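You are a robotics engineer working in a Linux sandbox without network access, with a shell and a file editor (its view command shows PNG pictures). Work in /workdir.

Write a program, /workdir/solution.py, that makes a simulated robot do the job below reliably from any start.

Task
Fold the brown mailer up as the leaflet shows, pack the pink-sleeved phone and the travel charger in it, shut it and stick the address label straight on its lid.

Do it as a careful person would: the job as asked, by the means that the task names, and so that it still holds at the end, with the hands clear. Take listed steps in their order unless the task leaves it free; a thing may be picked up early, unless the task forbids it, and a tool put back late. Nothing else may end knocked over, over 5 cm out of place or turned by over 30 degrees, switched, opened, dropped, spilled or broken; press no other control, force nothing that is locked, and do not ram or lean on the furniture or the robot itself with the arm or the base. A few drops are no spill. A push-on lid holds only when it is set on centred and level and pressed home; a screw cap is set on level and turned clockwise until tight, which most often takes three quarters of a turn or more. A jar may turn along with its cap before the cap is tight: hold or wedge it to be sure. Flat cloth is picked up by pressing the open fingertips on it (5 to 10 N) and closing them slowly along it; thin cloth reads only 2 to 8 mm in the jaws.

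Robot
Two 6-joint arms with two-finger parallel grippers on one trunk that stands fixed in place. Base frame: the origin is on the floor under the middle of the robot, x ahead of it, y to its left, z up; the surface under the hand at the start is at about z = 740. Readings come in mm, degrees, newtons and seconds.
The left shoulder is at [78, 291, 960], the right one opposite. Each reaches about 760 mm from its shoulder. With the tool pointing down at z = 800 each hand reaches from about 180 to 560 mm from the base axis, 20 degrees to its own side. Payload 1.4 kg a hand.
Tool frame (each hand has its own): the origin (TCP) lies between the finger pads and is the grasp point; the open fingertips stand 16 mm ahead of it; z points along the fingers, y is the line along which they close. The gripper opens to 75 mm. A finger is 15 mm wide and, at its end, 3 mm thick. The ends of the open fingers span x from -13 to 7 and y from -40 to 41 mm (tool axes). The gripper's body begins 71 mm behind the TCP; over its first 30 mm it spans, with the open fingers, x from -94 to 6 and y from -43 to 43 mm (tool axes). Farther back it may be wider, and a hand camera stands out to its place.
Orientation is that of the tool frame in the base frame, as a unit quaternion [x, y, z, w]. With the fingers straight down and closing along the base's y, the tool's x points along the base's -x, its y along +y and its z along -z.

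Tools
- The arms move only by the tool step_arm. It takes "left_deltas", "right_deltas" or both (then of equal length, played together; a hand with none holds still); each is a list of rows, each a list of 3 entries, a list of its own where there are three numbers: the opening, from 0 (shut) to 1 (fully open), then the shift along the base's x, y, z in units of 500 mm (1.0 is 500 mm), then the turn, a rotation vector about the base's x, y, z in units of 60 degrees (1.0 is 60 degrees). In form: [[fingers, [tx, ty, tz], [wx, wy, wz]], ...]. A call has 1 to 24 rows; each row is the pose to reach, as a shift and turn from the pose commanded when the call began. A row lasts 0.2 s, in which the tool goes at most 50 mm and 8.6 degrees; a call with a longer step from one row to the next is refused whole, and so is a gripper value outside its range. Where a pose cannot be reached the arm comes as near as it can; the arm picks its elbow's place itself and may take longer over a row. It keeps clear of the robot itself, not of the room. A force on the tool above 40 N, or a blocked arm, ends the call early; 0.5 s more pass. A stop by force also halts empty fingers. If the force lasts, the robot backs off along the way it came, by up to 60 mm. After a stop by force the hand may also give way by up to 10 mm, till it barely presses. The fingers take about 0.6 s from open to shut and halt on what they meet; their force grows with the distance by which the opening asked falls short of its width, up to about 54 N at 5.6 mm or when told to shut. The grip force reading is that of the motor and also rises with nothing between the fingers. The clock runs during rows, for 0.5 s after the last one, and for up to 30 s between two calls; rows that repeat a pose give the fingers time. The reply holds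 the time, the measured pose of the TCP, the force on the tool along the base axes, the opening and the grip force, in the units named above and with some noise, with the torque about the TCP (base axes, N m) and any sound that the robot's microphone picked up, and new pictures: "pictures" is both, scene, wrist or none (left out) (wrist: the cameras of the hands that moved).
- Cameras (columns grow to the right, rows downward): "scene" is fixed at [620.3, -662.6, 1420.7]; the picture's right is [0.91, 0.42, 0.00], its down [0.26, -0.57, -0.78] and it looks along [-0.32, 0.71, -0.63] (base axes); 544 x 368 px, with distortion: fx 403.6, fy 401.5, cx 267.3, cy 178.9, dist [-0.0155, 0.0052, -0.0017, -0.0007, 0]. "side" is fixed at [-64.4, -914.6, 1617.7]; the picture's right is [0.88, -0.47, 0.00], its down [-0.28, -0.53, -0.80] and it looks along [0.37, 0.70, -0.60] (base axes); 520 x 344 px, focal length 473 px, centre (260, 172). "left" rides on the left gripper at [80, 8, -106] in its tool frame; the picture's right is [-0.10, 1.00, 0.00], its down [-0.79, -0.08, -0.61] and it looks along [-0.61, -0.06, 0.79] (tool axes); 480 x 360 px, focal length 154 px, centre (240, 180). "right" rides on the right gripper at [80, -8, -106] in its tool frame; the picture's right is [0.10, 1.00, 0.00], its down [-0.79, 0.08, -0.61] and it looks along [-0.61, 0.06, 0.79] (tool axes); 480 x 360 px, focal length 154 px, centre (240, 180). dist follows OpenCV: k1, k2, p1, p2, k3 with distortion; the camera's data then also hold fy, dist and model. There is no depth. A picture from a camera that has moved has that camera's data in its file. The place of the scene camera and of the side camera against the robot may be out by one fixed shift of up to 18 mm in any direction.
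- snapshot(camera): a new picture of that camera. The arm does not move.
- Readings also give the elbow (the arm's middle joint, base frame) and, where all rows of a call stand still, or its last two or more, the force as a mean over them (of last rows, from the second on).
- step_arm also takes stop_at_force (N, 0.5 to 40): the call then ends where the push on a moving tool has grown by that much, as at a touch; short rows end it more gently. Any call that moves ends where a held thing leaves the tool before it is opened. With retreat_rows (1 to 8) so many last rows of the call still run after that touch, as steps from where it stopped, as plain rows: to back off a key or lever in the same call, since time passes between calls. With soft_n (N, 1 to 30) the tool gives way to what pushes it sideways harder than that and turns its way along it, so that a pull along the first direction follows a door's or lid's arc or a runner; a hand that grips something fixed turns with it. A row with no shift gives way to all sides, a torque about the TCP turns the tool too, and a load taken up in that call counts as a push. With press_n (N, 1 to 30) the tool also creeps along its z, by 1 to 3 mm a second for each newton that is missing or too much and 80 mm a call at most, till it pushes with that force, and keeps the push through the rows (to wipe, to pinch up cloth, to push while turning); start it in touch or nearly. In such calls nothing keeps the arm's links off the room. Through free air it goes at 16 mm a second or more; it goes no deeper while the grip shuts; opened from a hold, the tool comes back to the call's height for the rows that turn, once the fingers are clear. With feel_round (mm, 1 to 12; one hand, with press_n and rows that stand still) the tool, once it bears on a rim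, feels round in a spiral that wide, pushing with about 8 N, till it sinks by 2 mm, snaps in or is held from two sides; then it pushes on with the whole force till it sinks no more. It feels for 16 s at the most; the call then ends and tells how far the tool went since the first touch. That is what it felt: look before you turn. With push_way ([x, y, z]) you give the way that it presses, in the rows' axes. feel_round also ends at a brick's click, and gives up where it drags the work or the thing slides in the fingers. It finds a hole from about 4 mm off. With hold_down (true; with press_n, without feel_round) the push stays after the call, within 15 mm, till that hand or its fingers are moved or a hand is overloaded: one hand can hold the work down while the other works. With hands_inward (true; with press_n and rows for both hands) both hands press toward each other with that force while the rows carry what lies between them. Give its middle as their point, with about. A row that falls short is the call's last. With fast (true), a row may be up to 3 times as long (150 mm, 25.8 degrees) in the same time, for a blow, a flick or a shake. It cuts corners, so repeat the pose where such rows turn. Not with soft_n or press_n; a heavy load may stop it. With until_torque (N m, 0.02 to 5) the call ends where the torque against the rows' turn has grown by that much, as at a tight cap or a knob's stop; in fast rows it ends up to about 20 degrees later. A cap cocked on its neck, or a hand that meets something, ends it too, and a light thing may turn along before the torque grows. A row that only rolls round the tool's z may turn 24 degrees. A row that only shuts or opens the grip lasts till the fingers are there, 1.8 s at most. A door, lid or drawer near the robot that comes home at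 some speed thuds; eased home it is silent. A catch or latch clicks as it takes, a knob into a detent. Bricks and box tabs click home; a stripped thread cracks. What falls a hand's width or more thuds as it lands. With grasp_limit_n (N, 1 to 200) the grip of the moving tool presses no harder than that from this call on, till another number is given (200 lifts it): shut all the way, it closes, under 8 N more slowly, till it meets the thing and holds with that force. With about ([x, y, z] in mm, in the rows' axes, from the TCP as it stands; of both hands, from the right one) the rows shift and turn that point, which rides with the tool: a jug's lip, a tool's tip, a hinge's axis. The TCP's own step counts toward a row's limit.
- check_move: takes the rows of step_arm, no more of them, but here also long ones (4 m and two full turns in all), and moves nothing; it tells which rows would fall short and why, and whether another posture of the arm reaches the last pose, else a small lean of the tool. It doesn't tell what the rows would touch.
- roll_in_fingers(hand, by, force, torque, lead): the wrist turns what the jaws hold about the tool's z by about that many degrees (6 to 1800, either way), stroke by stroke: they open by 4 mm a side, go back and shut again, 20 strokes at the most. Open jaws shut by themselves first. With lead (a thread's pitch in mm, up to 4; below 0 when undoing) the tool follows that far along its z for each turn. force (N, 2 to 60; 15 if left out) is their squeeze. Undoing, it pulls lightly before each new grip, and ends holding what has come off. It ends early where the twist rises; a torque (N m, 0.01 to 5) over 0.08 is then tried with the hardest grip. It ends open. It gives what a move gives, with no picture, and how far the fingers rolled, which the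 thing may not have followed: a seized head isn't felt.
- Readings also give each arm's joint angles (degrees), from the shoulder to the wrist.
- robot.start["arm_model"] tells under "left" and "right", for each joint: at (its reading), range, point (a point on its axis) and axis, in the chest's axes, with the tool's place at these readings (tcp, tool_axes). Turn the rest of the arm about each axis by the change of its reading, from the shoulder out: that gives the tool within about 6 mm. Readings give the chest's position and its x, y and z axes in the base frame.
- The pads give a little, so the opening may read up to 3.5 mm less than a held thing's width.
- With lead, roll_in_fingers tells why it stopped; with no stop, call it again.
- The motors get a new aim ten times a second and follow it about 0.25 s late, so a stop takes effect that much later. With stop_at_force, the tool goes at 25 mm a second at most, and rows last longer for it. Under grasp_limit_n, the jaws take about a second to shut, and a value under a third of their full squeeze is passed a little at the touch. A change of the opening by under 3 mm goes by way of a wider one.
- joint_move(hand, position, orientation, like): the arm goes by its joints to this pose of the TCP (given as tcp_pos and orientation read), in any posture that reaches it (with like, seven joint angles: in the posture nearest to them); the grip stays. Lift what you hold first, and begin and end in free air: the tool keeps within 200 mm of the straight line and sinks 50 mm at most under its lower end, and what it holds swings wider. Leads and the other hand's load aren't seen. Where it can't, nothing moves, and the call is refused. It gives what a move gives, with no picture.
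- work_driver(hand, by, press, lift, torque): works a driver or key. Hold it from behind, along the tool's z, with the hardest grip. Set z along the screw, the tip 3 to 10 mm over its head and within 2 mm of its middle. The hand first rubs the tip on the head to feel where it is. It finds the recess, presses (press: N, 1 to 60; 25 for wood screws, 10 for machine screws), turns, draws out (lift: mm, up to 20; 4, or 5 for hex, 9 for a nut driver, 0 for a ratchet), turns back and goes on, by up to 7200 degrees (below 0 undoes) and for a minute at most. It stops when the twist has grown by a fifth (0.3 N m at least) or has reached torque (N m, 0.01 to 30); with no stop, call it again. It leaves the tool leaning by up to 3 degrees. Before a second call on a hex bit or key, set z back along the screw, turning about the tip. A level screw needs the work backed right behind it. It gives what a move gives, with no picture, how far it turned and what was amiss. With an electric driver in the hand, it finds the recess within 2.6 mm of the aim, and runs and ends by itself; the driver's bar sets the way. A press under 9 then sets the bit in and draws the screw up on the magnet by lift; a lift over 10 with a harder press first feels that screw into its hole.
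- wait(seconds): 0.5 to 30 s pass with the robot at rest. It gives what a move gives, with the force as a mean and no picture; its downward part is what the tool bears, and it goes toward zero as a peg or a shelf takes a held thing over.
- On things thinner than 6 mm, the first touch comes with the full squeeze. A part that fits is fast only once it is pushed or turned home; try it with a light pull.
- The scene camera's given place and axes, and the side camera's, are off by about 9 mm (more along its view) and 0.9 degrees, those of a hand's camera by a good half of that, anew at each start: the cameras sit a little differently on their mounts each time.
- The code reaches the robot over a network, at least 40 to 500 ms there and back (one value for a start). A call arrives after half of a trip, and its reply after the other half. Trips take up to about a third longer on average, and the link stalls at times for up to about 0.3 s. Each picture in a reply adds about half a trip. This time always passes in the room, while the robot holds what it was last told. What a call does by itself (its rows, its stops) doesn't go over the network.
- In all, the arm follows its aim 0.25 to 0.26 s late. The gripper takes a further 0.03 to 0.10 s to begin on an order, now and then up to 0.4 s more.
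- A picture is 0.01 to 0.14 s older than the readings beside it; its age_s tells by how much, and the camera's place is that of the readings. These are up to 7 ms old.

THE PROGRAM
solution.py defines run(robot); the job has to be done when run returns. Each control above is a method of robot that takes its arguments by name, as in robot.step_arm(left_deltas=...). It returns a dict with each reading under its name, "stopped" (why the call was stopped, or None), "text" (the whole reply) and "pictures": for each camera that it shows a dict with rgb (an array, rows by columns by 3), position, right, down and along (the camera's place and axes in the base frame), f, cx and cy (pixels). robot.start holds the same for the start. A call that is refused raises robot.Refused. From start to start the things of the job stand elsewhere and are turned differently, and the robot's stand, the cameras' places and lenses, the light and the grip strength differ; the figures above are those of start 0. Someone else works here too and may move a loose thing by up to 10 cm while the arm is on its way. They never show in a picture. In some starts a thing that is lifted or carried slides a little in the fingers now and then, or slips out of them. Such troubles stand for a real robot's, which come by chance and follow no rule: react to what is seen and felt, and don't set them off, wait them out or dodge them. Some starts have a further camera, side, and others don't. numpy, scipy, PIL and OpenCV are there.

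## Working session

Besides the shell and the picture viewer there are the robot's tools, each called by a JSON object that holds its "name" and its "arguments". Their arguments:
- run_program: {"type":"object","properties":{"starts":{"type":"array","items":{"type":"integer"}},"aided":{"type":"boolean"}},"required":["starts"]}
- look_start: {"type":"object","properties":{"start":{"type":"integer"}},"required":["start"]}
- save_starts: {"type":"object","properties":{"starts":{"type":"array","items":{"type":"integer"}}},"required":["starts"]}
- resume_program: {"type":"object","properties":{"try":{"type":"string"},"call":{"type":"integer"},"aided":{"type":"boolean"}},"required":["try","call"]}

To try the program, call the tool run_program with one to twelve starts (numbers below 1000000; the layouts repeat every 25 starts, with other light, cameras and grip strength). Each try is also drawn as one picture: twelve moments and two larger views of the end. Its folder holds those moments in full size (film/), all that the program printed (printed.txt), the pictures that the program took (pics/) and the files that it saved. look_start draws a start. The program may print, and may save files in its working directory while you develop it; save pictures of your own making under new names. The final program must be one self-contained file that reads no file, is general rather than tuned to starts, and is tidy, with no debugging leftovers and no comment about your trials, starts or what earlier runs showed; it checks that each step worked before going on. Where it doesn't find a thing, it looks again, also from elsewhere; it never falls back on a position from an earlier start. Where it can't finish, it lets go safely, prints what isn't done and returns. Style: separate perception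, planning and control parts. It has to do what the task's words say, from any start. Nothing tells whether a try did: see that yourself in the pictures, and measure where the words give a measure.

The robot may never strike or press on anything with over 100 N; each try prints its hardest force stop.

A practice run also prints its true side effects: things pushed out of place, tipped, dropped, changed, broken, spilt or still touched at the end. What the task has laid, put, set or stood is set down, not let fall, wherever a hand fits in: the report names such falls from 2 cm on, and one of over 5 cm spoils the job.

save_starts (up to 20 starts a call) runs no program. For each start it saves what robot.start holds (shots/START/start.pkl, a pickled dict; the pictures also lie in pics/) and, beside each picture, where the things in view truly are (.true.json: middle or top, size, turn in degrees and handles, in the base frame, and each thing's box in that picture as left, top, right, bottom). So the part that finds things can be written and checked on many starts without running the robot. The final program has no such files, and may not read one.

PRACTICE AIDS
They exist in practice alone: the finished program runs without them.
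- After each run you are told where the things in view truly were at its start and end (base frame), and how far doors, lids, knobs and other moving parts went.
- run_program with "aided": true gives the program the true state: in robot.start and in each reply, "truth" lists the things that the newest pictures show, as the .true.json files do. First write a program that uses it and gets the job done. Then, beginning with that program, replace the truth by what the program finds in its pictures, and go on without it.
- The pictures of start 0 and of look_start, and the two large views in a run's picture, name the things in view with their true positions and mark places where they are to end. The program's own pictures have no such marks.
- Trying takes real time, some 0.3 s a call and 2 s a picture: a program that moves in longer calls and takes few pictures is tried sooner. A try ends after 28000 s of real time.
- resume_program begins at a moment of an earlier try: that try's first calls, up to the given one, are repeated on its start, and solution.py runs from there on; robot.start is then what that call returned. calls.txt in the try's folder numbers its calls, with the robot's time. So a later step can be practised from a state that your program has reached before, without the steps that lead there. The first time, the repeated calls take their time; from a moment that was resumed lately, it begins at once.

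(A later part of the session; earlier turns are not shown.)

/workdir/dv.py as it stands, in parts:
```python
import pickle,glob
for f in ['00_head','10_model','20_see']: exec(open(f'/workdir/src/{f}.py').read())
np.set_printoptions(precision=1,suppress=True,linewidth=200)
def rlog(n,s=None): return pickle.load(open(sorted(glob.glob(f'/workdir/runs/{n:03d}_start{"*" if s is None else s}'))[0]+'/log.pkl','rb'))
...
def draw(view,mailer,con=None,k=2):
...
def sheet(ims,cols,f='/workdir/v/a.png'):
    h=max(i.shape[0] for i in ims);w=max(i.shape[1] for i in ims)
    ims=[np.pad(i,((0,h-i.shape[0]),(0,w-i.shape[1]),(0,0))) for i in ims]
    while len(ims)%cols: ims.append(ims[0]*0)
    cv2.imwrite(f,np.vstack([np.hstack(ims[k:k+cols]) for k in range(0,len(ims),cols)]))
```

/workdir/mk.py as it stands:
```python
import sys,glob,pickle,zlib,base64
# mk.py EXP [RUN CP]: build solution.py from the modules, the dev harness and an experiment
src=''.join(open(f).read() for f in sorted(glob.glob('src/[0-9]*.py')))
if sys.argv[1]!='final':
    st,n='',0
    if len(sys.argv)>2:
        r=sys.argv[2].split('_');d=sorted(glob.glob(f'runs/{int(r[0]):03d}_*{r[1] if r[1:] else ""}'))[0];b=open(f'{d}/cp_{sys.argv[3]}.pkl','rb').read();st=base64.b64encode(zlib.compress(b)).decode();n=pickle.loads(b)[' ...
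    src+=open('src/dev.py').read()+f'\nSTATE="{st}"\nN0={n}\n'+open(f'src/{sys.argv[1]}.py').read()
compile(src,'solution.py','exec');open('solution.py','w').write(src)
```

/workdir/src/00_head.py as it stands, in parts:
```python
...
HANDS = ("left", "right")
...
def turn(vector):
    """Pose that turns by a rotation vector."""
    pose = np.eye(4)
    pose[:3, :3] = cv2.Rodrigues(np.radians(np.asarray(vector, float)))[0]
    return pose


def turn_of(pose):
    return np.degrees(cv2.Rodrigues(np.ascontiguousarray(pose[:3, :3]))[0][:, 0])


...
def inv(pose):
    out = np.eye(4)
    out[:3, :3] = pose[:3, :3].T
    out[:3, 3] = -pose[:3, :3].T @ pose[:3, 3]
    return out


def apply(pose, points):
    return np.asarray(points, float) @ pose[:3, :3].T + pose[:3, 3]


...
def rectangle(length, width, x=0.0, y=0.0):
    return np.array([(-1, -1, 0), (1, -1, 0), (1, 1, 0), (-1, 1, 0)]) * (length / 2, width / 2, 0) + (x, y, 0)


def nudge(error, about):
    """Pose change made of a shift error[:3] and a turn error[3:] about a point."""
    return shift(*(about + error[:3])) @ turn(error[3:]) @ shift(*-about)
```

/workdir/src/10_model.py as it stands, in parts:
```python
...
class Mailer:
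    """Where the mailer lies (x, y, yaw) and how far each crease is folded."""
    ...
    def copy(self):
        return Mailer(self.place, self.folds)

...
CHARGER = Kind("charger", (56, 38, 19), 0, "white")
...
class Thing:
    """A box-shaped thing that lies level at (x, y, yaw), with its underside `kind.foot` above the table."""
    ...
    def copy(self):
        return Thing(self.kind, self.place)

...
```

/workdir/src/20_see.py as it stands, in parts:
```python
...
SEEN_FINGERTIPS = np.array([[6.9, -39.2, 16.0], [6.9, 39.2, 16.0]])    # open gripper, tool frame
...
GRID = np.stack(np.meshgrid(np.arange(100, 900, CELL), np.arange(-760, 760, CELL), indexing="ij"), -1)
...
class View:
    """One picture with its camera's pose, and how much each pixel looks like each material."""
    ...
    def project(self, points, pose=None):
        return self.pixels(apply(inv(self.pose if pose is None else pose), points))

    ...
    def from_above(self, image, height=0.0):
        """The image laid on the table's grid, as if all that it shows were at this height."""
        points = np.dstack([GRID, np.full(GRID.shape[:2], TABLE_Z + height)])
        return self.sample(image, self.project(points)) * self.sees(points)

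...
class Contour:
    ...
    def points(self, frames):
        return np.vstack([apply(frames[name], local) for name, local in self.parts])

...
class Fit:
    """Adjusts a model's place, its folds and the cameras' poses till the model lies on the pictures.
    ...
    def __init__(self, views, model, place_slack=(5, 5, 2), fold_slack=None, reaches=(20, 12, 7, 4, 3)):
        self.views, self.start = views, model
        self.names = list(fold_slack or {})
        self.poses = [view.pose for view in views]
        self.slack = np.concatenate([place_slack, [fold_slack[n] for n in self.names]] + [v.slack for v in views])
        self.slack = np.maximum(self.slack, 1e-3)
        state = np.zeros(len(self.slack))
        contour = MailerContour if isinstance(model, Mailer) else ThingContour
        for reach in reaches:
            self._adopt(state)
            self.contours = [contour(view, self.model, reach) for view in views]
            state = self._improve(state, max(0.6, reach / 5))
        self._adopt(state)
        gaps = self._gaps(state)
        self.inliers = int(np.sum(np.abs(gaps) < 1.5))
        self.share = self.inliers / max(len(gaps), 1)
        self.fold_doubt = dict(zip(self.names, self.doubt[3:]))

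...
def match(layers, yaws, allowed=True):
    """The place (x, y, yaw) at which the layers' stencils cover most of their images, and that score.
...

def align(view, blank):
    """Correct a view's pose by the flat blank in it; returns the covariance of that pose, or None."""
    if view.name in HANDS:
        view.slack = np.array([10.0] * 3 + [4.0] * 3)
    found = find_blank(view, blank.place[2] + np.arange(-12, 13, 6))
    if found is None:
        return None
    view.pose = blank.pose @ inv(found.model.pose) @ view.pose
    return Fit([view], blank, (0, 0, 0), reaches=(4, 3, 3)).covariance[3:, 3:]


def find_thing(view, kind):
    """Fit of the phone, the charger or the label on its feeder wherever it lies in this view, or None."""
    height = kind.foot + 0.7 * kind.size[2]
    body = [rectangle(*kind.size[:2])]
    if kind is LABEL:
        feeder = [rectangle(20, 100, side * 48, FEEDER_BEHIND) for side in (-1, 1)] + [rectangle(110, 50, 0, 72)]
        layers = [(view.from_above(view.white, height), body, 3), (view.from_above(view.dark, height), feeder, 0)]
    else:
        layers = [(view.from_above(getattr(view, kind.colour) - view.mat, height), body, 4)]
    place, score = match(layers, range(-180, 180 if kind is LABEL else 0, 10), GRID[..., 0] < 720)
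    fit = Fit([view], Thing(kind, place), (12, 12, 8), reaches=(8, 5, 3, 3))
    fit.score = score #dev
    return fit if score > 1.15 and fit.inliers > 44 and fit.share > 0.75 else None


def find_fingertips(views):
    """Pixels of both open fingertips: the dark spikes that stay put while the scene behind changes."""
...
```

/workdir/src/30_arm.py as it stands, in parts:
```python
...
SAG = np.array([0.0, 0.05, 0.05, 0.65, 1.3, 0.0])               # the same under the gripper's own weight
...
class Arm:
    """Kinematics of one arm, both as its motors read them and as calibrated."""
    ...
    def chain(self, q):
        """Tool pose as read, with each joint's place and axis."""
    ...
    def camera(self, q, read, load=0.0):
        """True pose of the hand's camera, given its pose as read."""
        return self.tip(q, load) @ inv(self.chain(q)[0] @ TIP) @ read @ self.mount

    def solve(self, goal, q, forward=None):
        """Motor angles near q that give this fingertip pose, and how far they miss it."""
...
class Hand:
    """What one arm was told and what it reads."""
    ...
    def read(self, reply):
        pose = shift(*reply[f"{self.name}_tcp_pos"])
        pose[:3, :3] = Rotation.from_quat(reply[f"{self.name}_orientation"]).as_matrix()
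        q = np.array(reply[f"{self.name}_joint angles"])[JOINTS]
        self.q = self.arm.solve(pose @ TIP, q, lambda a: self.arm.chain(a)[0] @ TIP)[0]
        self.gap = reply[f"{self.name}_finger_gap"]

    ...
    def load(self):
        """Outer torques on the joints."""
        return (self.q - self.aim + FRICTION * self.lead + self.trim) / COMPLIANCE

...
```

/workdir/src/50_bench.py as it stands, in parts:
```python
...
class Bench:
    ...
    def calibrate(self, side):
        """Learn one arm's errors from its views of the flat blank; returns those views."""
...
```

{"name": "run_program", "arguments": {"starts": [0,7,11,12], "aided": true}}

```text
start 0: the program ran to its end; ended at 108 s after 64 calls; force stops 0; side effects: none; picture: runs/070_start0/film.png
truly, at the start (base frame, mm): brown mailer middle [465.0, 80.0, 741.0], turned 96.0 degrees; pink-sleeved phone middle [312.0, 358.0, 748.0], turned 101.0 degrees; brown mailer inside top [461.0, 80.0, 743.0], turned 96.0 degrees; travel charger middle [215.0, 243.0, 749.0], turned 48.0 degrees; address label middle [313.0, -327.0, 815.0], turned -85.0 degrees; brown mailer left lid wing middle [308.0, -46.0, 741.0], turned to 0.0 degrees (shut 90.0, open 0.0); brown mailer tuck flap middle [217.0, 53.0, 741.0], turned to -0.0 degrees (shut 90.0, open 0.0); brown mailer lid middle [297.0, 62.0, 741.0], turned to -0.0 degrees (shut 90.0, open 0.0); brown mailer left back ear middle [395.0, -48.0, 741.0], turned to 0.0 degrees (shut 90.0, open 0.0); brown mailer back wall middle [380.0, 71.0, 741.0], turned to -0.0 degrees (shut 90.0, open 0.0); brown mailer right lid wing middle [284.0, 170.0, 741.0], turned to 0.0 degrees (shut 90.0, open 0.0); brown mailer right back ear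 middle [369.0, 190.0, 741.0], turned to 0.0 degrees (shut 90.0, open 0.0); brown mailer left outer wall middle [479.0, -46.0, 741.0], turned to -0.0 degrees (shut 90.0, open 0.0); brown mailer left wall top middle [483.0, -79.0, 741.0], turned to 0.0 degrees (shut 90.0, open 0.0); brown mailer left inner wall middle [486.0, -110.0, 741.0], turned to 0.0 degrees (shut 90.0, open 0.0); brown mailer right outer wall middle [452.0, 207.0, 741.0], turned to -0.0 degrees (shut 90.0, open 0.0)
truly, at the end (base frame, mm): brown mailer middle [465.0, 80.0, 741.0], turned 96.0 degrees; pink-sleeved phone middle [312.0, 358.0, 748.0], turned 101.0 degrees; brown mailer inside top [461.0, 80.0, 743.0], turned 96.0 degrees; travel charger middle [215.0, 243.0, 749.0], turned 48.0 degrees; address label middle [313.0, -327.0, 815.0], turned -85.0 degrees; brown mailer right outer wall middle [452.0, 207.0, 741.0], turned to -0.0 degrees (shut 90.0, open 0.0); brown mailer left inner wall middle [486.0, -110.0, 741.0], turned to 0.0 degrees (shut 90.0, open 0.0); brown mailer right wall top middle [448.0, 239.0, 741.0], turned to 0.0 degrees (shut 90.0, open 0.0); brown mailer left wall top middle [483.0, -79.0, 741.0], turned to 0.0 degrees (shut 90.0, open 0.0); brown mailer right front ear middle [536.0, 209.0, 741.0], turned to -0.0 degrees (shut 90.0, open 0.0); brown mailer right inner wall middle [445.0, 271.0, 741.0], turned to 0.0 degrees (shut 90.0, open 0.0); brown mailer right back ear middle [369.0, 190.0, 741.0], turned to 0.0 degrees (shut 90.0, open 0.0); brown mailer left outer wall middle [479.0, -46.0, 741.0], turned to -0.0 degrees (shut 90.0, open 0.0); brown mailer left back ear middle [395.0, -48.0, 741.0], turned to 0.0 degrees (shut 90.0, open 0.0); brown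 mailer front wall middle [550.0, 90.0, 741.0], turned to 0.0 degrees (shut 90.0, open 0.0); brown mailer back wall middle [380.0, 71.0, 741.0], turned to -0.0 degrees (shut 90.0, open 0.0)
truly, parts that move: brown mailer left lid wing turns from 90 (shut) to 0 (open) degrees: 0 at the start, 0 to 0 on the way, 0 at the end; brown mailer tuck flap turns from 90 (shut) to 0 (open) degrees: -0 at the start, -0 to -0 on the way, -0 at the end; brown mailer lid turns from 90 (shut) to 0 (open) degrees: -0 at the start, -0 to -0 on the way, -0 at the end; brown mailer left back ear turns from 90 (shut) to 0 (open) degrees: 0 at the start, 0 to 0 on the way, 0 at the end; brown mailer back wall turns from 90 (shut) to 0 (open) degrees: -0 at the start, -0 to -0 on the way, -0 at the end; brown mailer right lid wing turns from 90 (shut) to 0 (open) degrees: 0 at the start, 0 to 0 on the way, 0 at the end; brown mailer right back ear turns from 90 (shut) to 0 (open) degrees: 0 at the start, 0 to 0 on the way, 0 at the end; brown mailer left outer wall turns from 90 (shut) to 0 (open) degrees: -0 at the start, -0 to -0 on the way, -0 at the end
   found label [ 311.5 -342.2  -83.8] 47 1.48
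   misses [2.4 0.6 0.7 0.8 0.4 0.7 0.5 0.4] [ -0.1   1.3   0.6  -3.3   0.2  -3.1 -13.4 -11.5   4.1   0.   -1.9  -0.   -0.5   5.7  10.2   0.2  -0.1   0. ]
   misses [0.7 0.5 0.7 0.7 0.4 0.7 0.6 0.6] [  0.1   0.    0.6   0.4   1.4   0.2   2.5 -21.2   0.2   0.1  -0.8  -0.   -3.5  -2.3   2.    0.1  -0.   -0.1]
   check [(array([0.3, 0.5, 0.2]), 240), (array([ 0.2,  0.5, -0.2]), 216)]
   found label [ 310.1 -343.4  -84.1] 55 1.56
   found phone [308.9 340.5 -78.7] 80 1.61
Traceback (most recent call last):
  File "solution.py", line 1539, in run
    try: experiment(restore(spy) if STATE else Job(spy),spy)
         ~~~~~~~~~~^^^^^^^^^^^^^^^^^^^^^^^^^^^^^^^^^^^^^^^^^
  File "solution.py", line 1547, in experiment
    job.survey();print('box',job.mailer.place,r.box(),'edge',job.table.edge,'line',work_line(job.feeder));checkpoint(job,'cal')
    ~~~~~~~~~~^^
  File "solution.py", line 1116, in survey
    goods = [self.search(kind, high[:1]) for kind in (PHONE, CHARGER)]
             ~~~~~~~~~~~^^^^^^^^^^^^^^^^
  File "solution.py", line 1094, in search
    raise Trouble(f"the {kind.name} is nowhere to be seen")
<run_path>.Trouble: the charger is nowhere to be seen

calls 64 real 164

start 7: the program ran to its end; ended at 123 s after 58 calls; force stops 0; side effects: none; picture: runs/070_start7/film.png
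truly, at the start (base frame, mm): brown mailer middle [478.0, 49.0, 741.0], turned 179.0 degrees; pink-sleeved phone middle [341.0, 196.0, 748.0], turned 43.0 degrees; brown mailer inside top [478.0, 45.0, 743.0], turned 179.0 degrees; travel charger middle [361.0, 309.0, 749.0], turned -6.0 degrees; address label middle [248.0, -292.0, 815.0], turned -61.0 degrees; brown mailer right lid wing middle [367.0, -120.0, 741.0], turned to 0.0 degrees (shut 90.0, open 0.0); brown mailer right back ear middle [357.0, -34.0, 741.0], turned to 0.0 degrees (shut 90.0, open 0.0); label feeder middle [286.0, -271.0, 777.0], turned -61.0 degrees; brown mailer right front ear middle [359.0, 135.0, 741.0], turned to -0.0 degrees (shut 90.0, open 0.0); brown mailer right wall top middle [318.0, 51.0, 741.0], turned to 0.0 degrees (shut 90.0, open 0.0); brown mailer lid middle [475.0, -121.0, 741.0], turned to -0.0 degrees (shut 90.0, open 0.0); brown mailer right inner wall middle [286.0, 51.0, 741.0], turned to 0.0 degrees (shut 90.0, open 0.0); brown mailer right outer wall middle [350.0, 51.0, 741.0], turned to -0.0 degrees (shut 90.0, open 0.0); brown mailer back wall middle [477.0, -37.0, 741.0], turned to -0.0 degrees (shut 90.0, open 0.0); brown mailer tuck flap middle [474.0, -201.0, 741.0], turned to -0.0 degrees (shut 90.0, open 0.0); brown mailer front wall middle [479.0, 134.0, 741.0], turned to 0.0 degrees (shut 90.0, open 0.0)
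truly, at the end (base frame, mm): brown mailer middle [478.0, 49.0, 741.0], turned 179.0 degrees; pink-sleeved phone middle [341.0, 196.0, 748.0], turned 43.0 degrees; brown mailer inside top [478.0, 45.0, 743.0], turned 179.0 degrees; travel charger middle [361.0, 309.0, 749.0], turned -6.0 degrees; address label middle [248.0, -292.0, 815.0], turned -61.0 degrees; label feeder middle [286.0, -271.0, 777.0], turned -61.0 degrees; yellow screen cloth middle [534.0, 471.0, 760.0]; brown mailer front wall middle [479.0, 134.0, 741.0], turned to 0.0 degrees (shut 90.0, open 0.0); brown mailer right front ear middle [359.0, 135.0, 741.0], turned to -0.0 degrees (shut 90.0, open 0.0); brown mailer tuck flap middle [474.0, -201.0, 741.0], turned to -0.0 degrees (shut 90.0, open 0.0); pink polishing cloth middle [540.0, -394.0, 758.0]; brown mailer right lid wing middle [367.0, -120.0, 741.0], turned to 0.0 degrees (shut 90.0, open 0.0); brown mailer left front ear middle [599.0, 132.0, 741.0], turned to -0.0 degrees (shut 90.0, open 0.0); brown mailer right outer wall middle [350.0, 51.0, 741.0], turned to -0.0 degrees (shut 90.0, open 0.0); brown mailer right wall top middle [318.0, 51.0, 741.0], turned to 0.0 degrees (shut 90.0, open 0.0); brown mailer lid middle [475.0, -121.0, 741.0], turned to -0.0 degrees (shut 90.0, open 0.0)
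truly, parts that move: brown mailer right lid wing turns from 90 (shut) to 0 (open) degrees: 0 at the start, 0 to 0 on the way, 0 at the end; brown mailer right back ear turns from 90 (shut) to 0 (open) degrees: 0 at the start, 0 to 0 on the way, 0 at the end; brown mailer right front ear turns from 90 (shut) to 0 (open) degrees: -0 at the start, -0 to -0 on the way, -0 at the end; brown mailer right wall top turns from 90 (shut) to 0 (open) degrees: 0 at the start, 0 to 0 on the way, 0 at the end; brown mailer lid turns from 90 (shut) to 0 (open) degrees: -0 at the start, -0 to -0 on the way, -0 at the end; brown mailer right inner wall turns from 90 (shut) to 0 (open) degrees: 0 at the start, 0 to 0 on the way, 0 at the end; brown mailer right outer wall turns from 90 (shut) to 0 (open) degrees: -0 at the start, -0 to -0 on the way, -0 at the end; brown mailer back wall turns from 90 (shut) to 0 (open) degrees: -0 at the start, -0 to -0 on the way, -0 at the end
   found label [ 241.3 -290.6  -62.4] 62 1.77
   misses [0.9 0.6 1.2 0.7 0.8 1.2 1.  0.3] [  0.7   1.4  -0.4  -2.2   0.8  -1.  -11.2   7.1   4.7   0.1  -1.1   0.2   4.8   1.5   4.8   0.7   0.3   0.2]
   misses [ 0.3  0.6  0.8  0.2  0.5  0.7 13.6  0.5] [-0.3  0.3  0.3  2.5  0.9 -1.6  3.   6.5 -0.5 -0.  -0.7  0.1  3.9 -0.5 -7.9  0.6  0.3  0. ]
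   check [(array([0.9, 1.3, 0.3]), 248), (array([ 1. , -0.4, -0.2]), 241)]
   found label [ 245.3 -282.7  -60.5] 74 1.78
   found phone [ 332.5  206.3 -136.5] 80 1.46
   found charger [ 351.1  320.  -183.8] 79 1.62
box [ 469.3   60.7 -180.2] [478.0, 49.0, 179.0] edge 172.0 line 119.80256392609206
CP cal 58
calls 58 real 176

start 11: the program ran to its end; ended at 85 s after 42 calls; force stops 0; side effects: none; picture: runs/070_start11/film.png
truly, at the start (base frame, mm): brown mailer middle [477.0, 48.0, 741.0], turned -54.0 degrees; pink-sleeved phone middle [429.0, 484.0, 748.0], turned -128.0 degrees; brown mailer inside top [481.0, 50.0, 743.0], turned -54.0 degrees; travel charger middle [437.0, 301.0, 749.0], turned 4.0 degrees; address label middle [438.0, -191.0, 815.0], turned -117.0 degrees; brown mailer left inner wall middle [364.0, 202.0, 741.0], turned to 0.0 degrees (shut 90.0, open 0.0); brown mailer left wall top middle [383.0, 176.0, 741.0], turned to 0.0 degrees (shut 90.0, open 0.0); brown mailer left outer wall middle [402.0, 150.0, 741.0], turned to -0.0 degrees (shut 90.0, open 0.0); brown mailer left back ear middle [474.0, 194.0, 741.0], turned to 0.0 degrees (shut 90.0, open 0.0); brown mailer left front ear middle [339.0, 94.0, 741.0], turned to -0.0 degrees (shut 90.0, open 0.0); brown mailer left lid wing middle [550.0, 236.0, 741.0], turned to 0.0 degrees (shut 90.0, open 0.0); label feeder middle [476.0, -210.0, 777.0], turned -117.0 degrees; brown mailer back wall middle [546.0, 99.0, 741.0], turned to -0.0 degrees (shut 90.0, open 0.0); brown mailer front wall middle [409.0, -3.0, 741.0], turned to 0.0 degrees (shut 90.0, open 0.0); brown mailer lid middle [614.0, 148.0, 741.0], turned to -0.0 degrees (shut 90.0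, open 0.0); brown mailer tuck flap middle [678.0, 196.0, 741.0], turned to -0.0 degrees (shut 90.0, open 0.0)
truly, at the end (base frame, mm): brown mailer middle [477.0, 48.0, 741.0], turned -54.0 degrees; pink-sleeved phone middle [429.0, 484.0, 748.0], turned -128.0 degrees; brown mailer inside top [481.0, 50.0, 743.0], turned -54.0 degrees; travel charger middle [437.0, 301.0, 749.0], turned 4.0 degrees; address label middle [438.0, -191.0, 815.0], turned -117.0 degrees; brown mailer left inner wall middle [364.0, 202.0, 741.0], turned to 0.0 degrees (shut 90.0, open 0.0); brown mailer left wall top middle [383.0, 176.0, 741.0], turned to 0.0 degrees (shut 90.0, open 0.0); label feeder middle [476.0, -210.0, 777.0], turned -117.0 degrees; brown mailer left outer wall middle [402.0, 150.0, 741.0], turned to -0.0 degrees (shut 90.0, open 0.0); brown mailer left front ear middle [339.0, 94.0, 741.0], turned to -0.0 degrees (shut 90.0, open 0.0); brown mailer left back ear middle [474.0, 194.0, 741.0], turned to 0.0 degrees (shut 90.0, open 0.0); brown mailer right front ear middle [481.0, -99.0, 741.0], turned to -0.0 degrees (shut 90.0, open 0.0); brown mailer front wall middle [409.0, -3.0, 741.0], turned to 0.0 degrees (shut 90.0, open 0.0); brown mailer left lid wing middle [550.0, 236.0, 741.0], turned to 0.0 degrees (shut 90.0, open 0.0); brown mailer back wall middle [546.0, 99.0, 741.0], turned to -0.0 degrees (shut 90.0, open 0.0); brown mailer right outer wall middle [553.0, -55.0, 741.0], turned to -0.0 degrees (shut 90.0, open 0.0)
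truly, parts that move: brown mailer left inner wall turns from 90 (shut) to 0 (open) degrees: 0 at the start, 0 to 0 on the way, 0 at the end; brown mailer left wall top turns from 90 (shut) to 0 (open) degrees: 0 at the start, 0 to 0 on the way, 0 at the end; brown mailer left outer wall turns from 90 (shut) to 0 (open) degrees: -0 at the start, -0 to -0 on the way, -0 at the end; brown mailer left back ear turns from 90 (shut) to 0 (open) degrees: 0 at the start, 0 to 0 on the way, 0 at the end; brown mailer left front ear turns from 90 (shut) to 0 (open) degrees: -0 at the start, -0 to -0 on the way, -0 at the end; brown mailer left lid wing turns from 90 (shut) to 0 (open) degrees: 0 at the start, 0 to 0 on the way, 0 at the end; brown mailer back wall turns from 90 (shut) to 0 (open) degrees: -0 at the start, -0 to -0 on the way, -0 at the end; brown mailer front wall turns from 90 (shut) to 0 (open) degrees: 0 at the start, 0 to 0 on the way, 0 at the end
   found label [ 443.1 -204.3 -117.3] 72 1.64
   misses [2.7 0.6 0.6 0.6 0.7 0.8 0.7 0.5] [ -0.9   0.    1.1  -0.7  -2.1   4.7  10.5 -12.6   2.5   0.   -0.7  -0.2   0.4   0.2   5.   -0.1   0.3   0.4]
   misses [0.4 0.8 0.7 0.3 0.5 1.  0.5 0.2] [  0.1   0.7   0.1  -0.8   0.3   0.5   9.7 -10.2   0.8  -0.   -1.1  -0.   -1.6 -10.1   3.4   0.8  -0.2  -0.2]
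   check [(array([1.3, 1.1, 0.3]), 247), (array([-0.3,  0.2, -0.2]), 181)]
   found label [ 445.1 -201.4 -116.8] 74 1.62
   found phone [ 440.4  473.7 -127.9] 80 1.42
   found charger [ 448.4  291.8 -176. ] 80 1.73
box [487.9  36.6 -53.8] [477.0, 48.0, -54.0] edge 340.0 line 159.35474177123263
CP cal 42
calls 42 real 126

start 12: the program ran to its end; ended at 111 s after 58 calls; force stops 0; side effects: none; picture: runs/070_start12/film.png
truly, at the start (base frame, mm): brown mailer middle [508.0, -56.0, 741.0], turned 87.0 degrees; pink-sleeved phone middle [363.0, 241.0, 748.0], turned 168.0 degrees; brown mailer inside top [504.0, -56.0, 743.0], turned 87.0 degrees; travel charger middle [424.0, 139.0, 749.0], turned 139.0 degrees; address label middle [352.0, -476.0, 815.0], turned -102.0 degrees; brown mailer left lid wing middle [333.0, -156.0, 741.0], turned to 0.0 degrees (shut 90.0, open 0.0); brown mailer left back ear middle [419.0, -172.0, 741.0], turned to 0.0 degrees (shut 90.0, open 0.0); brown mailer lid middle [339.0, -48.0, 741.0], turned to -0.0 degrees (shut 90.0, open 0.0); brown mailer right lid wing middle [343.0, 60.0, 741.0], turned to 0.0 degrees (shut 90.0, open 0.0); brown mailer back wall middle [423.0, -52.0, 741.0], turned to -0.0 degrees (shut 90.0, open 0.0); brown mailer left outer wall middle [502.0, -183.0, 741.0], turned to -0.0 degrees (shut 90.0, open 0.0); brown mailer left wall top middle [501.0, -216.0, 741.0], turned to 0.0 degrees (shut 90.0, open 0.0); brown mailer left inner wall middle [499.0, -247.0, 741.0], turned to 0.0 degrees (shut 90.0, open 0.0); brown mailer tuck flap middle [259.0, -44.0, 741.0], turned to -0.0 degrees (shut 90.0, open 0.0); brown mailer right back ear middle [430.0, 68.0,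 741.0], turned to 0.0 degrees (shut 90.0, open 0.0); brown mailer right wall top middle [516.0, 104.0, 741.0], turned to 0.0 degrees (shut 90.0, open 0.0)
truly, at the end (base frame, mm): brown mailer middle [508.0, -56.0, 741.0], turned 87.0 degrees; pink-sleeved phone middle [363.0, 241.0, 748.0], turned 168.0 degrees; brown mailer inside top [504.0, -56.0, 743.0], turned 87.0 degrees; travel charger middle [424.0, 139.0, 749.0], turned 139.0 degrees; address label middle [352.0, -476.0, 815.0], turned -102.0 degrees; brown mailer left outer wall middle [502.0, -183.0, 741.0], turned to -0.0 degrees (shut 90.0, open 0.0); brown mailer left wall top middle [501.0, -216.0, 741.0], turned to 0.0 degrees (shut 90.0, open 0.0); brown mailer right inner wall middle [517.0, 136.0, 741.0], turned to 0.0 degrees (shut 90.0, open 0.0); brown mailer left back ear middle [419.0, -172.0, 741.0], turned to 0.0 degrees (shut 90.0, open 0.0); brown mailer left inner wall middle [499.0, -247.0, 741.0], turned to 0.0 degrees (shut 90.0, open 0.0); brown mailer right wall top middle [516.0, 104.0, 741.0], turned to 0.0 degrees (shut 90.0, open 0.0); brown mailer left front ear middle [587.0, -180.0, 741.0], turned to -0.0 degrees (shut 90.0, open 0.0); brown mailer right outer wall middle [514.0, 71.0, 741.0], turned to -0.0 degrees (shut 90.0, open 0.0); brown mailer right back ear middle [430.0, 68.0, 741.0], turned to 0.0 degrees (shut 90.0, open 0.0); brown mailer back wall middle [423.0, -52.0, 741.0], turned to -0.0 degrees (shut 90.0, open 0.0); brown mailer left lid wing middle [333.0, -156.0, 741.0], turned to 0.0 degrees (shut 90.0, open 0.0)
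truly, parts that move: brown mailer left lid wing turns from 90 (shut) to 0 (open) degrees: 0 at the start, 0 to 0 on the way, 0 at the end; brown mailer left back ear turns from 90 (shut) to 0 (open) degrees: 0 at the start, 0 to 0 on the way, 0 at the end; brown mailer lid turns from 90 (shut) to 0 (open) degrees: -0 at the start, -0 to -0 on the way, -0 at the end; brown mailer right lid wing turns from 90 (shut) to 0 (open) degrees: 0 at the start, 0 to 0 on the way, 0 at the end; brown mailer back wall turns from 90 (shut) to 0 (open) degrees: -0 at the start, -0 to -0 on the way, -0 at the end; brown mailer left outer wall turns from 90 (shut) to 0 (open) degrees: -0 at the start, -0 to -0 on the way, -0 at the end; brown mailer left wall top turns from 90 (shut) to 0 (open) degrees: 0 at the start, 0 to 0 on the way, 0 at the end; brown mailer left inner wall turns from 90 (shut) to 0 (open) degrees: 0 at the start, 0 to 0 on the way, 0 at the end
   found label [ 335.3 -472.8 -101.5] 77 1.62
   misses [2.1 0.6 0.7 0.5 0.3 0.7 0.5 0.8] [  0.2   0.3   0.2   0.4   0.4   1.8 -14.3  -1.8  -0.7  -0.1  -1.1   0.   -2.4   2.2  -7.8   0.2   0.4   0.1]
   misses [ 9.5  0.6  0.7  0.6 10.5  0.6] [  0.   -1.1   2.2   2.5   3.6  -2.5   1.6 -16.4   0.1   0.   -0.3  -0.   -2.    0.5  -6.2   0.4  -0.3  -0.3]
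   check [(array([1.6, 0.7, 0.3]), 248), (array([ 0.1, -0.6, -0.1]), 248)]
   found label [ 334.4 -475.9 -102.4] 75 1.59
   found phone [348.1 236.7 -11.7] 80 1.62
Traceback (most recent call last):
  File "solution.py", line 1539, in run
    try: experiment(restore(spy) if STATE else Job(spy),spy)
         ~~~~~~~~~~^^^^^^^^^^^^^^^^^^^^^^^^^^^^^^^^^^^^^^^^^
  File "solution.py", line 1547, in experiment
    job.survey();print('box',job.mailer.place,r.box(),'edge',job.table.edge,'line',work_line(job.feeder));checkpoint(job,'cal')
    ~~~~~~~~~~^^
  File "solution.py", line 1116, in survey
    goods = [self.search(kind, high[:1]) for kind in (PHONE, CHARGER)]
             ~~~~~~~~~~~^^^^^^^^^^^^^^^^
  File "solution.py", line 1094, in search
    raise Trouble(f"the {kind.name} is nowhere to be seen")
<run_path>.Trouble: the charger is nowhere to be seen

calls 58 real 167
```

```bash
cd /workdir
sed -i "s/for f in \['00_head','10_model','20_see'\]/for f in ['00_head','10_model','20_see','30_arm','40_plan','45_route']/" dv.py
cat >> dv.py <<'E'
def views(n,s=None,cam=None):
    "all snapshots of a run as (call, View, reply)"
    for e in rlog(n,s):
        if e['f']=='snapshot':
            for c,p in e['o']['pictures'].items():
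                if cam in (None,c):
                    V=View(c,p)
                    if c in HANDS: V.pivot=np.array(e['o'][c+'_tcp_pos'])
                    yield e['n'],V,e['o']
E
cat > t16.py <<'E'
exec(open('dv.py').read())
ims=[]
for s,box in ((12,(495,-60,87)),):
    M=Mailer(box)
    for n,V,o in list(views(70,s,'left'))[:9]:
        c=align(V,M);print(n,c is not None);ims.append(draw(V,M,k=1))
for s in (0,12):
    for n,V,o in list(views(70,s,'left'))[-5:-3]:
        h=13;E=V.from_above(V.white-V.mat,h);pl,sc=match([(E,[rectangle(56,38)],4)],range(-180,0,10),GRID[...,0]<720)
        f=Fit([V],Thing(CHARGER,pl),(12,12,8),reaches=(8,5,3,3));print(s,n,pl,sc,f.inliers,f.share)
        I=V.rgb[::-1,::-1,::-1].copy();ims.append(I)
sheet([cv2.resize(i,None,fx=.75,fy=.75,interpolation=cv2.INTER_AREA) for i in ims],5)
E
python3 t16.py
```

```text
Traceback (most recent call last):
  File "/workdir/t16.py", line 5, in <module>
    for n,V,o in list(views(70,s,'left'))[:9]:
                 ~~~~^^^^^^^^^^^^^^^^^^^^
  File "<string>", line 29, in views
KeyError: 'left_tcp_pos'
```

View /workdir/v/a.png

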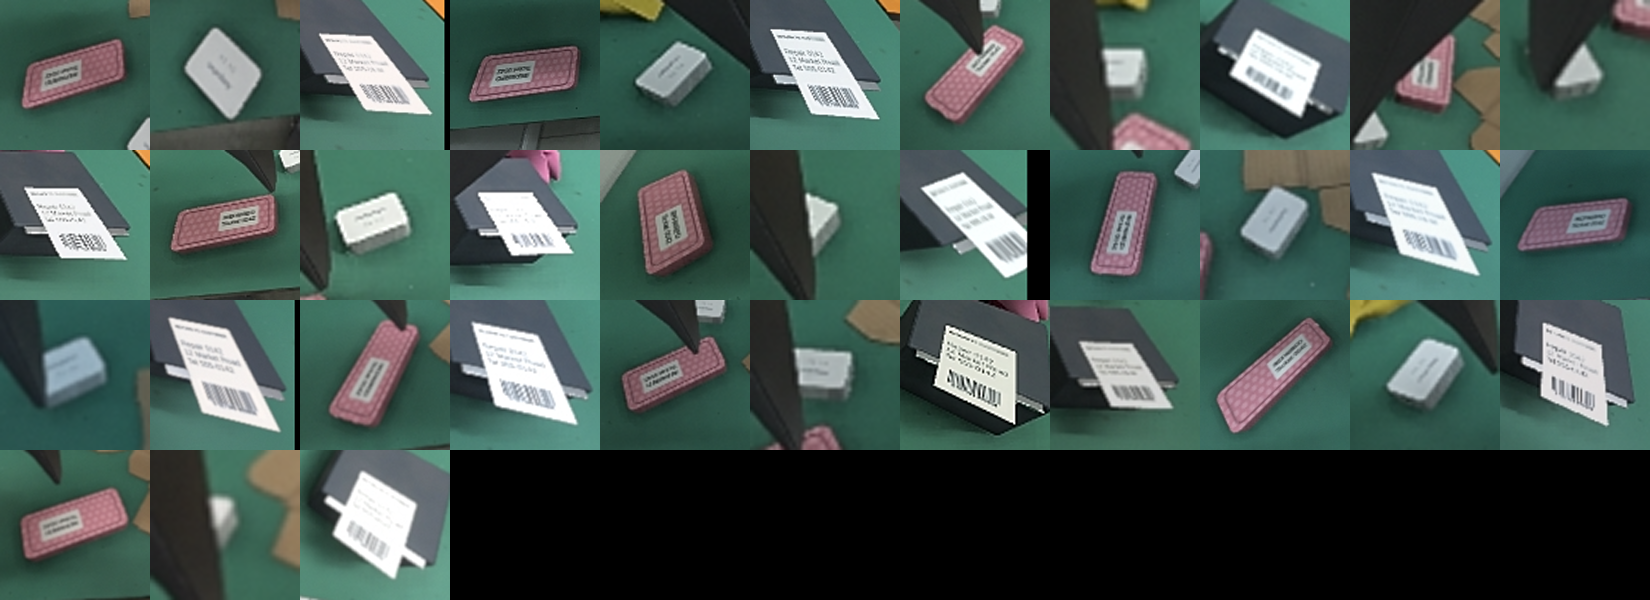

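```bash
cd /workdir && python3 - <<'E'
s=open('dv.py').read()
s=s.replace("        if e['f']=='snapshot':\n","        if 'left_tcp_pos' in e['o']: last=e['o']\n        if e['f']=='snapshot':\n").replace("np.array(e['o'][c+'_tcp_pos'])","np.array(last[c+'_tcp_pos'])").replace("yield e['n'],V,e['o']","yield e['n'],V,{**last,**e['o']}")
open('dv.py','w').write(s)
E
python3 t16.py
```

```text
22 False
24 True
26 False
28 False
30 True
32 True
34 False
36 True
38 False
0 48 [ 216.  240. -130.] 1.671720266342163 80 1.0
0 50 [ 312.  372. -180.] 0.8069921135902405 0 0.0
12 40 [448. 120. -30.] 1.4088635444641113 60 0.75
12 44 [448. 120. -30.] 1.4108586311340332 61 0.7625
```

View /workdir/v/a.png

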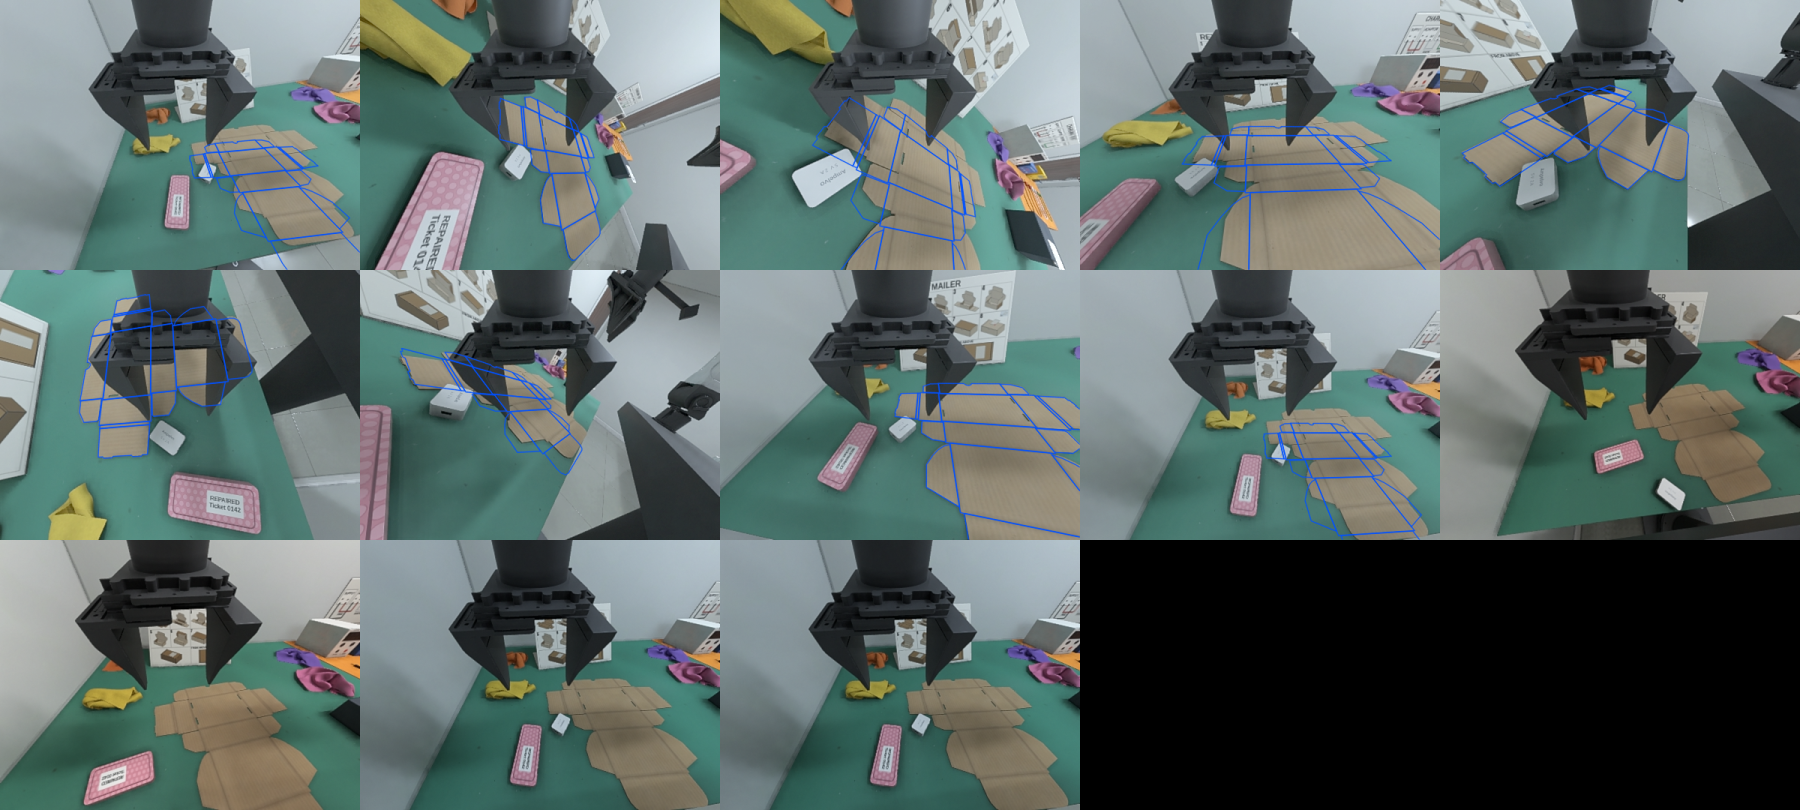

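```bash
cd /workdir && python3 - <<'E'
s=open('src/20_see.py').read()
a=s.index('def align(');b=s.index('def find_thing(')
s=s[:a]+'''def align(view, blank, reaches=(24, 16, 10, 6, 4, 3, 3)):
    """Correct a view's pose by the flat blank in it; returns the covariance of that pose, or None."""
    start = view.pose
    if view.name in HANDS:
        view.slack = np.array([10.0] * 3 + [4.0] * 3)
    for tilt in ((0, 0, 0), (5, 0, 0), (-5, 0, 0), (0, 5, 0), (0, -5, 0)):
        view.pose = start @ turn(tilt)
        fit = Fit([view], blank, (0, 0, 0), reaches=reaches)
        if fit.inliers > 70 and fit.share > 0.93 and fit.found > 0.45:
            return fit.covariance[3:, 3:]
    view.pose = start
    return None


'''+s[b:]
s=s.replace("        self.fold_doubt =","        self.found = self.inliers / max(sum(len(c.found) for c in self.contours), 1)\n        self.fold_doubt =")
open('src/20_see.py','w').write(s)
E
cat > t17.py <<'E'
exec(open('dv.py').read());import time
data=[]
for s in (0,7,11,12):
    L=rlog(70,s);st=L[0]['o'];b=[t for t in st['truth'] if t['name']=='brown mailer'][0];M=Mailer((*b['centre'][:2],b['yaw']))
    for h in HANDS:
        H=Hand(h,st);S=[];out='';t0=time.time()
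        for n,V,o in views(70,s,h):
            H.read(o);V.read,V.q=V.pose,H.q;V.pose=H.arm.camera(H.q,V.read)
            c=align(V,M);out+=' -' if c is None else ' +'
            if c is not None:
                S.append((V.q,V.read,V,c))
                if len(S)==1:
                    H.arm.calibrate(S,None) if 0 else None
        ft=find_fingertips([x[2] for x in S]);m=H.arm.calibrate(S,ft);print(s,h,out,round(time.time()-t0),'\n  ',m,'\n  ',H.arm.errors)
        data.append((s,h,{k:st[k] for k in ('arm_model','chest position','chest axes')},[(q,r,V.pose,V.pivot,c) for q,r,V,c in S],ft,(V.focal,V.centre,V.dist)))
pickle.dump(data,open('sight.pkl','wb'))
E
python3 t17.py
```

```text
0 left  + + + + + + + + + + + + + + + + + 10 
   [0.6 0.5 0.9 0.7 0.4 0.8 0.7 0.6 0.4 0.4 0.4 0.5 0.5 0.4 0.4 0.5 0.6] 
   [ 0.3 -0.1  0.4  0.5  1.4  0.2  4.1 -2.5 -0.1  0.3 -0.7 -0.1 -3.7 -2.5  2.3 -0.   0.  -0.2]
0 right  + + + - + + + + + + + + + + 9 
   [0.4 0.6 0.8 0.3 0.9 0.5 0.5 0.4 0.4 0.4 0.7 0.4 0.4] 
   [ -0.2   1.    0.5  -3.1   0.3  -3.2 -13.4   6.1   3.8  -0.1  -1.6  -0.1  -0.5   5.5  10.3   0.1  -0.1   0. ]
7 left  + + + + + + + + + + + + 8 
   [0.4 0.5 1.  0.4 0.4 1.  0.3 0.4 0.4 0.4 0.3 0.5] 
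   [ 0.4  0.2  0.4  2.5  0.8 -1.7 15.5  0.2 -0.4  0.1 -0.6 -0.1  4.1 -0.6 -7.8  0.5  0.3 -0.1]
7 right  + + + + + + - + + + + + + + + + 7 
   [0.4 0.3 0.6 0.3 0.9 0.6 0.8 1.5 0.9 0.5 0.2 0.1 0.2 0.7 0.5] 
   [ 0.1  0.8 -0.1 -2.   0.9 -1.1 -5.9  2.   4.3  0.1 -0.6  0.   4.5  1.2  4.4  0.6  0.5  0.1]
11 left  + + + + + + + + + + 5 
   [0.3 0.9 0.8 0.2 0.5 1.1 0.6 0.2 0.4 0.4] 
   [  0.3   0.8  -0.1  -0.7   0.2   0.6  -0.5   3.3   1.    0.   -1.1  -0.1  -1.4 -10.3   3.3   0.7  -0.2  -0.2]
11 right  + + + + + + + + + + 6 
   [0.1 0.6 0.6 0.5 0.5 0.8 0.7 0.3 0.2 0.2] 
   [-0.9  0.6  0.3 -0.3 -2.2  4.8 -2.3 -1.6  0.8  0.  -1.1 -0.2  0.1  0.1  4.9 -0.2  0.3  0.5]
12 left  + + + + + + + + + + + + + + 9 
   [0.8 0.9 0.7 0.6 0.6 1.2 0.3 0.4 0.4 0.4 0.4 0.4 0.5 0.6] 
   [ 0.5  0.5  0.5  3.3  3.1 -2.7 16.6 -7.2  0.1  0.1 -0.9 -0.1 -2.6  0.1 -6.3  0.3 -0.  -0.4]
12 right  + + - + - + + + + + + + + + 8 
   [0.4 0.5 0.5 0.8 0.6 0.6 0.3 0.3 0.2 0.4 0.2 0.6] 
   [-0.2 -0.1  0.5  0.3  0.5  1.7  0.7  4.1 -0.2 -0.2 -0.8 -0.1 -2.3  1.7 -7.7  0.1  0.4  0.1]
```

```bash
cd /workdir && cat > t18.py <<'E'
exec(open('dv.py').read());import sys
np.set_printoptions(precision=2)
data=pickle.load(open('sight.pkl','rb'));A=[]
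floor=np.diag([0.4**2]*3+[0.12**2]*3)
for s,h,st,S,ft,intr in data:
    arm=Arm(h,st);U=[]
    for q,r,P,pv,c in S:
        if all(np.abs(q-u[0]).max()>3 for u in U):
            pose,pts,ax=arm.chain(q);tq=lambda p:np.cross(ax,p-pts)[:,2]*-0.008
            U.append((q,inv(pose)@r,P,pv,np.linalg.cholesky(np.linalg.inv(c+floor)).T,tq(apply(pose,(0,0,-80))),tq(apply(pose,(-48,0,-100))),tq(pts[2])*(np.arange(6)<2)))
    V=object.__new__(View);V.focal,V.centre,V.dist=intr;A.append((arm,U,ft,V))
def res(e,g,arm,U,ft,V,raw=False):
    foot=nudge(e[6:12]+g[24:30],arm.points[0]);m=nudge(e[12:],np.zeros(3));o=[]
    for q,rel,P,pv,W,t1,t2,t3 in U:
        d=g[:6]*t1+g[6:12]*t2+g[12:18]*t3+g[18:24]*np.tanh(t1/.05)
        ch=P@inv(foot@arm.chain(q+e[:6]+d)[0]@rel@m);x=np.r_[apply(ch,pv)-pv,turn_of(ch)];o.append(x if raw else W@x)
    if raw: return np.array(o)
    return np.r_[np.ravel(o),((V.project(SEEN_FINGERTIPS,U[0][1]@m)-ft)/.5).ravel(),e/Arm.SLACK]
def fit(free,g0):
    g=g0.copy();E=np.zeros((len(A),18))
    for it in range(6):
        n=len(free);H=np.eye(n+E.size)*1e-6;b=np.zeros(n+E.size);cost=0
        for i,a in enumerate(A):
            r=res(E[i],g,*a);w=1/(1+(r/3)**2);cost+=np.sum(9*np.log1p((r/3)**2))
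            J=np.column_stack([(res(E[i],g+.01*np.eye(30)[k],*a)-r)/.01 for k in free]+[(res(E[i]+.01*x,g,*a)-r)/.01 for x in np.eye(18)])
            ix=np.r_[np.arange(n),n+18*i+np.arange(18)];H[np.ix_(ix,ix)]+=J.T@(J*w[:,None]);b[ix]+=J.T@(w*r)
        d=-np.linalg.solve(H,b);g[free]+=d[:n];E+=d[n:].reshape(E.shape)
    R=np.vstack([res(E[i],g,*a,raw=True) for i,a in enumerate(A)])
    print('cost %.0f'%cost,'rms',R.std(0),'\n  g',dict(zip(free,np.round(g[free],2).tolist())),'+-',np.sqrt(np.diag(np.linalg.inv(H)))[:n],'\n  mean',E.mean(0),'\n  sd',E.std(0))
g0=np.zeros(30);g0[:6]=SAG
fit([],g0);fit([1,2,3,4,5],g0);fit([1,2,3,4,5,13],g0);fit([1,2,3,4,5,13,28],g0);fit([1,2,3,4,5,7,8,9,10,13,21,22,23],g0)
E
python3 t18.py
```

```text
cost 355 rms [0.83 0.91 1.04 0.18 0.2  0.14] 
  g {} +- [] 
  mean [ 0.02  0.46  0.38 -0.01  0.61 -0.22  1.98  0.52  1.39  0.03 -0.97 -0.09 -0.28 -0.56  0.46  0.3   0.18 -0.03] 
  sd [0.45 0.38 0.19 2.01 1.36 2.44 9.65 3.95 1.69 0.11 0.29 0.07 2.88 4.21 6.41 0.32 0.21 0.29]
cost 280 rms [0.83 0.88 0.98 0.16 0.18 0.14] 
  g {1: 0.16, 2: 0.01, 3: 0.93, 4: 0.79, 5: -0.48} +- [0.04 0.09 0.1  0.08 0.3 ] 
  mean [-0.02 -0.1   0.46  0.05  0.74 -0.2   1.57  0.73  1.18  0.   -0.74 -0.1  -0.28 -0.4   0.39  0.3   0.18 -0.03] 
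  sd [0.47 0.38 0.22 2.01 1.35 2.47 9.78 4.28 1.67 0.18 0.28 0.07 2.84 4.26 6.38 0.31 0.29 0.27]
cost 280 rms [0.83 0.88 0.99 0.16 0.18 0.14] 
  g {1: 0.06, 2: 0.1, 3: 0.89, 4: 0.78, 5: -0.42, 13: 0.09} +- [0.12 0.15 0.12 0.08 0.31 0.12] 
  mean [-0.02  0.06  0.33  0.01  0.74 -0.19  1.64  0.73  1.3   0.   -0.73 -0.1  -0.28 -0.42  0.37  0.29  0.18 -0.03] 
  sd [0.47 0.38 0.22 2.01 1.35 2.47 9.78 4.29 1.67 0.19 0.28 0.07 2.84 4.25 6.37 0.31 0.29 0.26]
cost 254 rms [0.82 0.88 0.99 0.14 0.17 0.14] 
  g {1: 0.05, 2: 0.12, 3: 0.9, 4: 0.86, 5: -0.63, 13: 0.08, 28: -0.94} +- [0.12 0.15 0.12 0.08 0.31 0.12 0.17] 
  mean [-0.    0.4   0.22 -0.02  0.72 -0.18  1.28  0.75  1.31  0.   -0.01 -0.1  -0.27 -0.33  0.46  0.32  0.18 -0.03] 
  sd [0.47 0.33 0.24 2.01 1.36 2.47 9.75 4.19 1.74 0.13 0.23 0.07 2.84 4.25 6.36 0.31 0.27 0.25]
cost 262 rms [0.81 0.88 1.01 0.16 0.17 0.12] 
  g {1: -0.75, 2: 1.86, 3: -1.06, 4: 1.09, 5: -1.38, 7: 0.81, 8: -1.79, 9: 2.24, 10: -0.29, 13: 0.13, 21: -0.06, 22: -0.06, 23: 0.19} +- [0.79 1.22 1.19 0.26 0.52 0.86 1.28 1.26 0.3  0.16 0.03 0.04 0.07] 
  mean [-0.05 -0.17  0.96 -0.72  0.71 -0.23  1.61  0.6   1.27  0.01 -0.76 -0.1  -0.24 -0.32  0.24  0.33  0.17 -0.04] 
  sd [0.46 0.36 0.19 2.01 1.36 2.45 9.71 4.32 1.67 0.18 0.28 0.07 2.88 4.25 6.39 0.31 0.26 0.24]
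```

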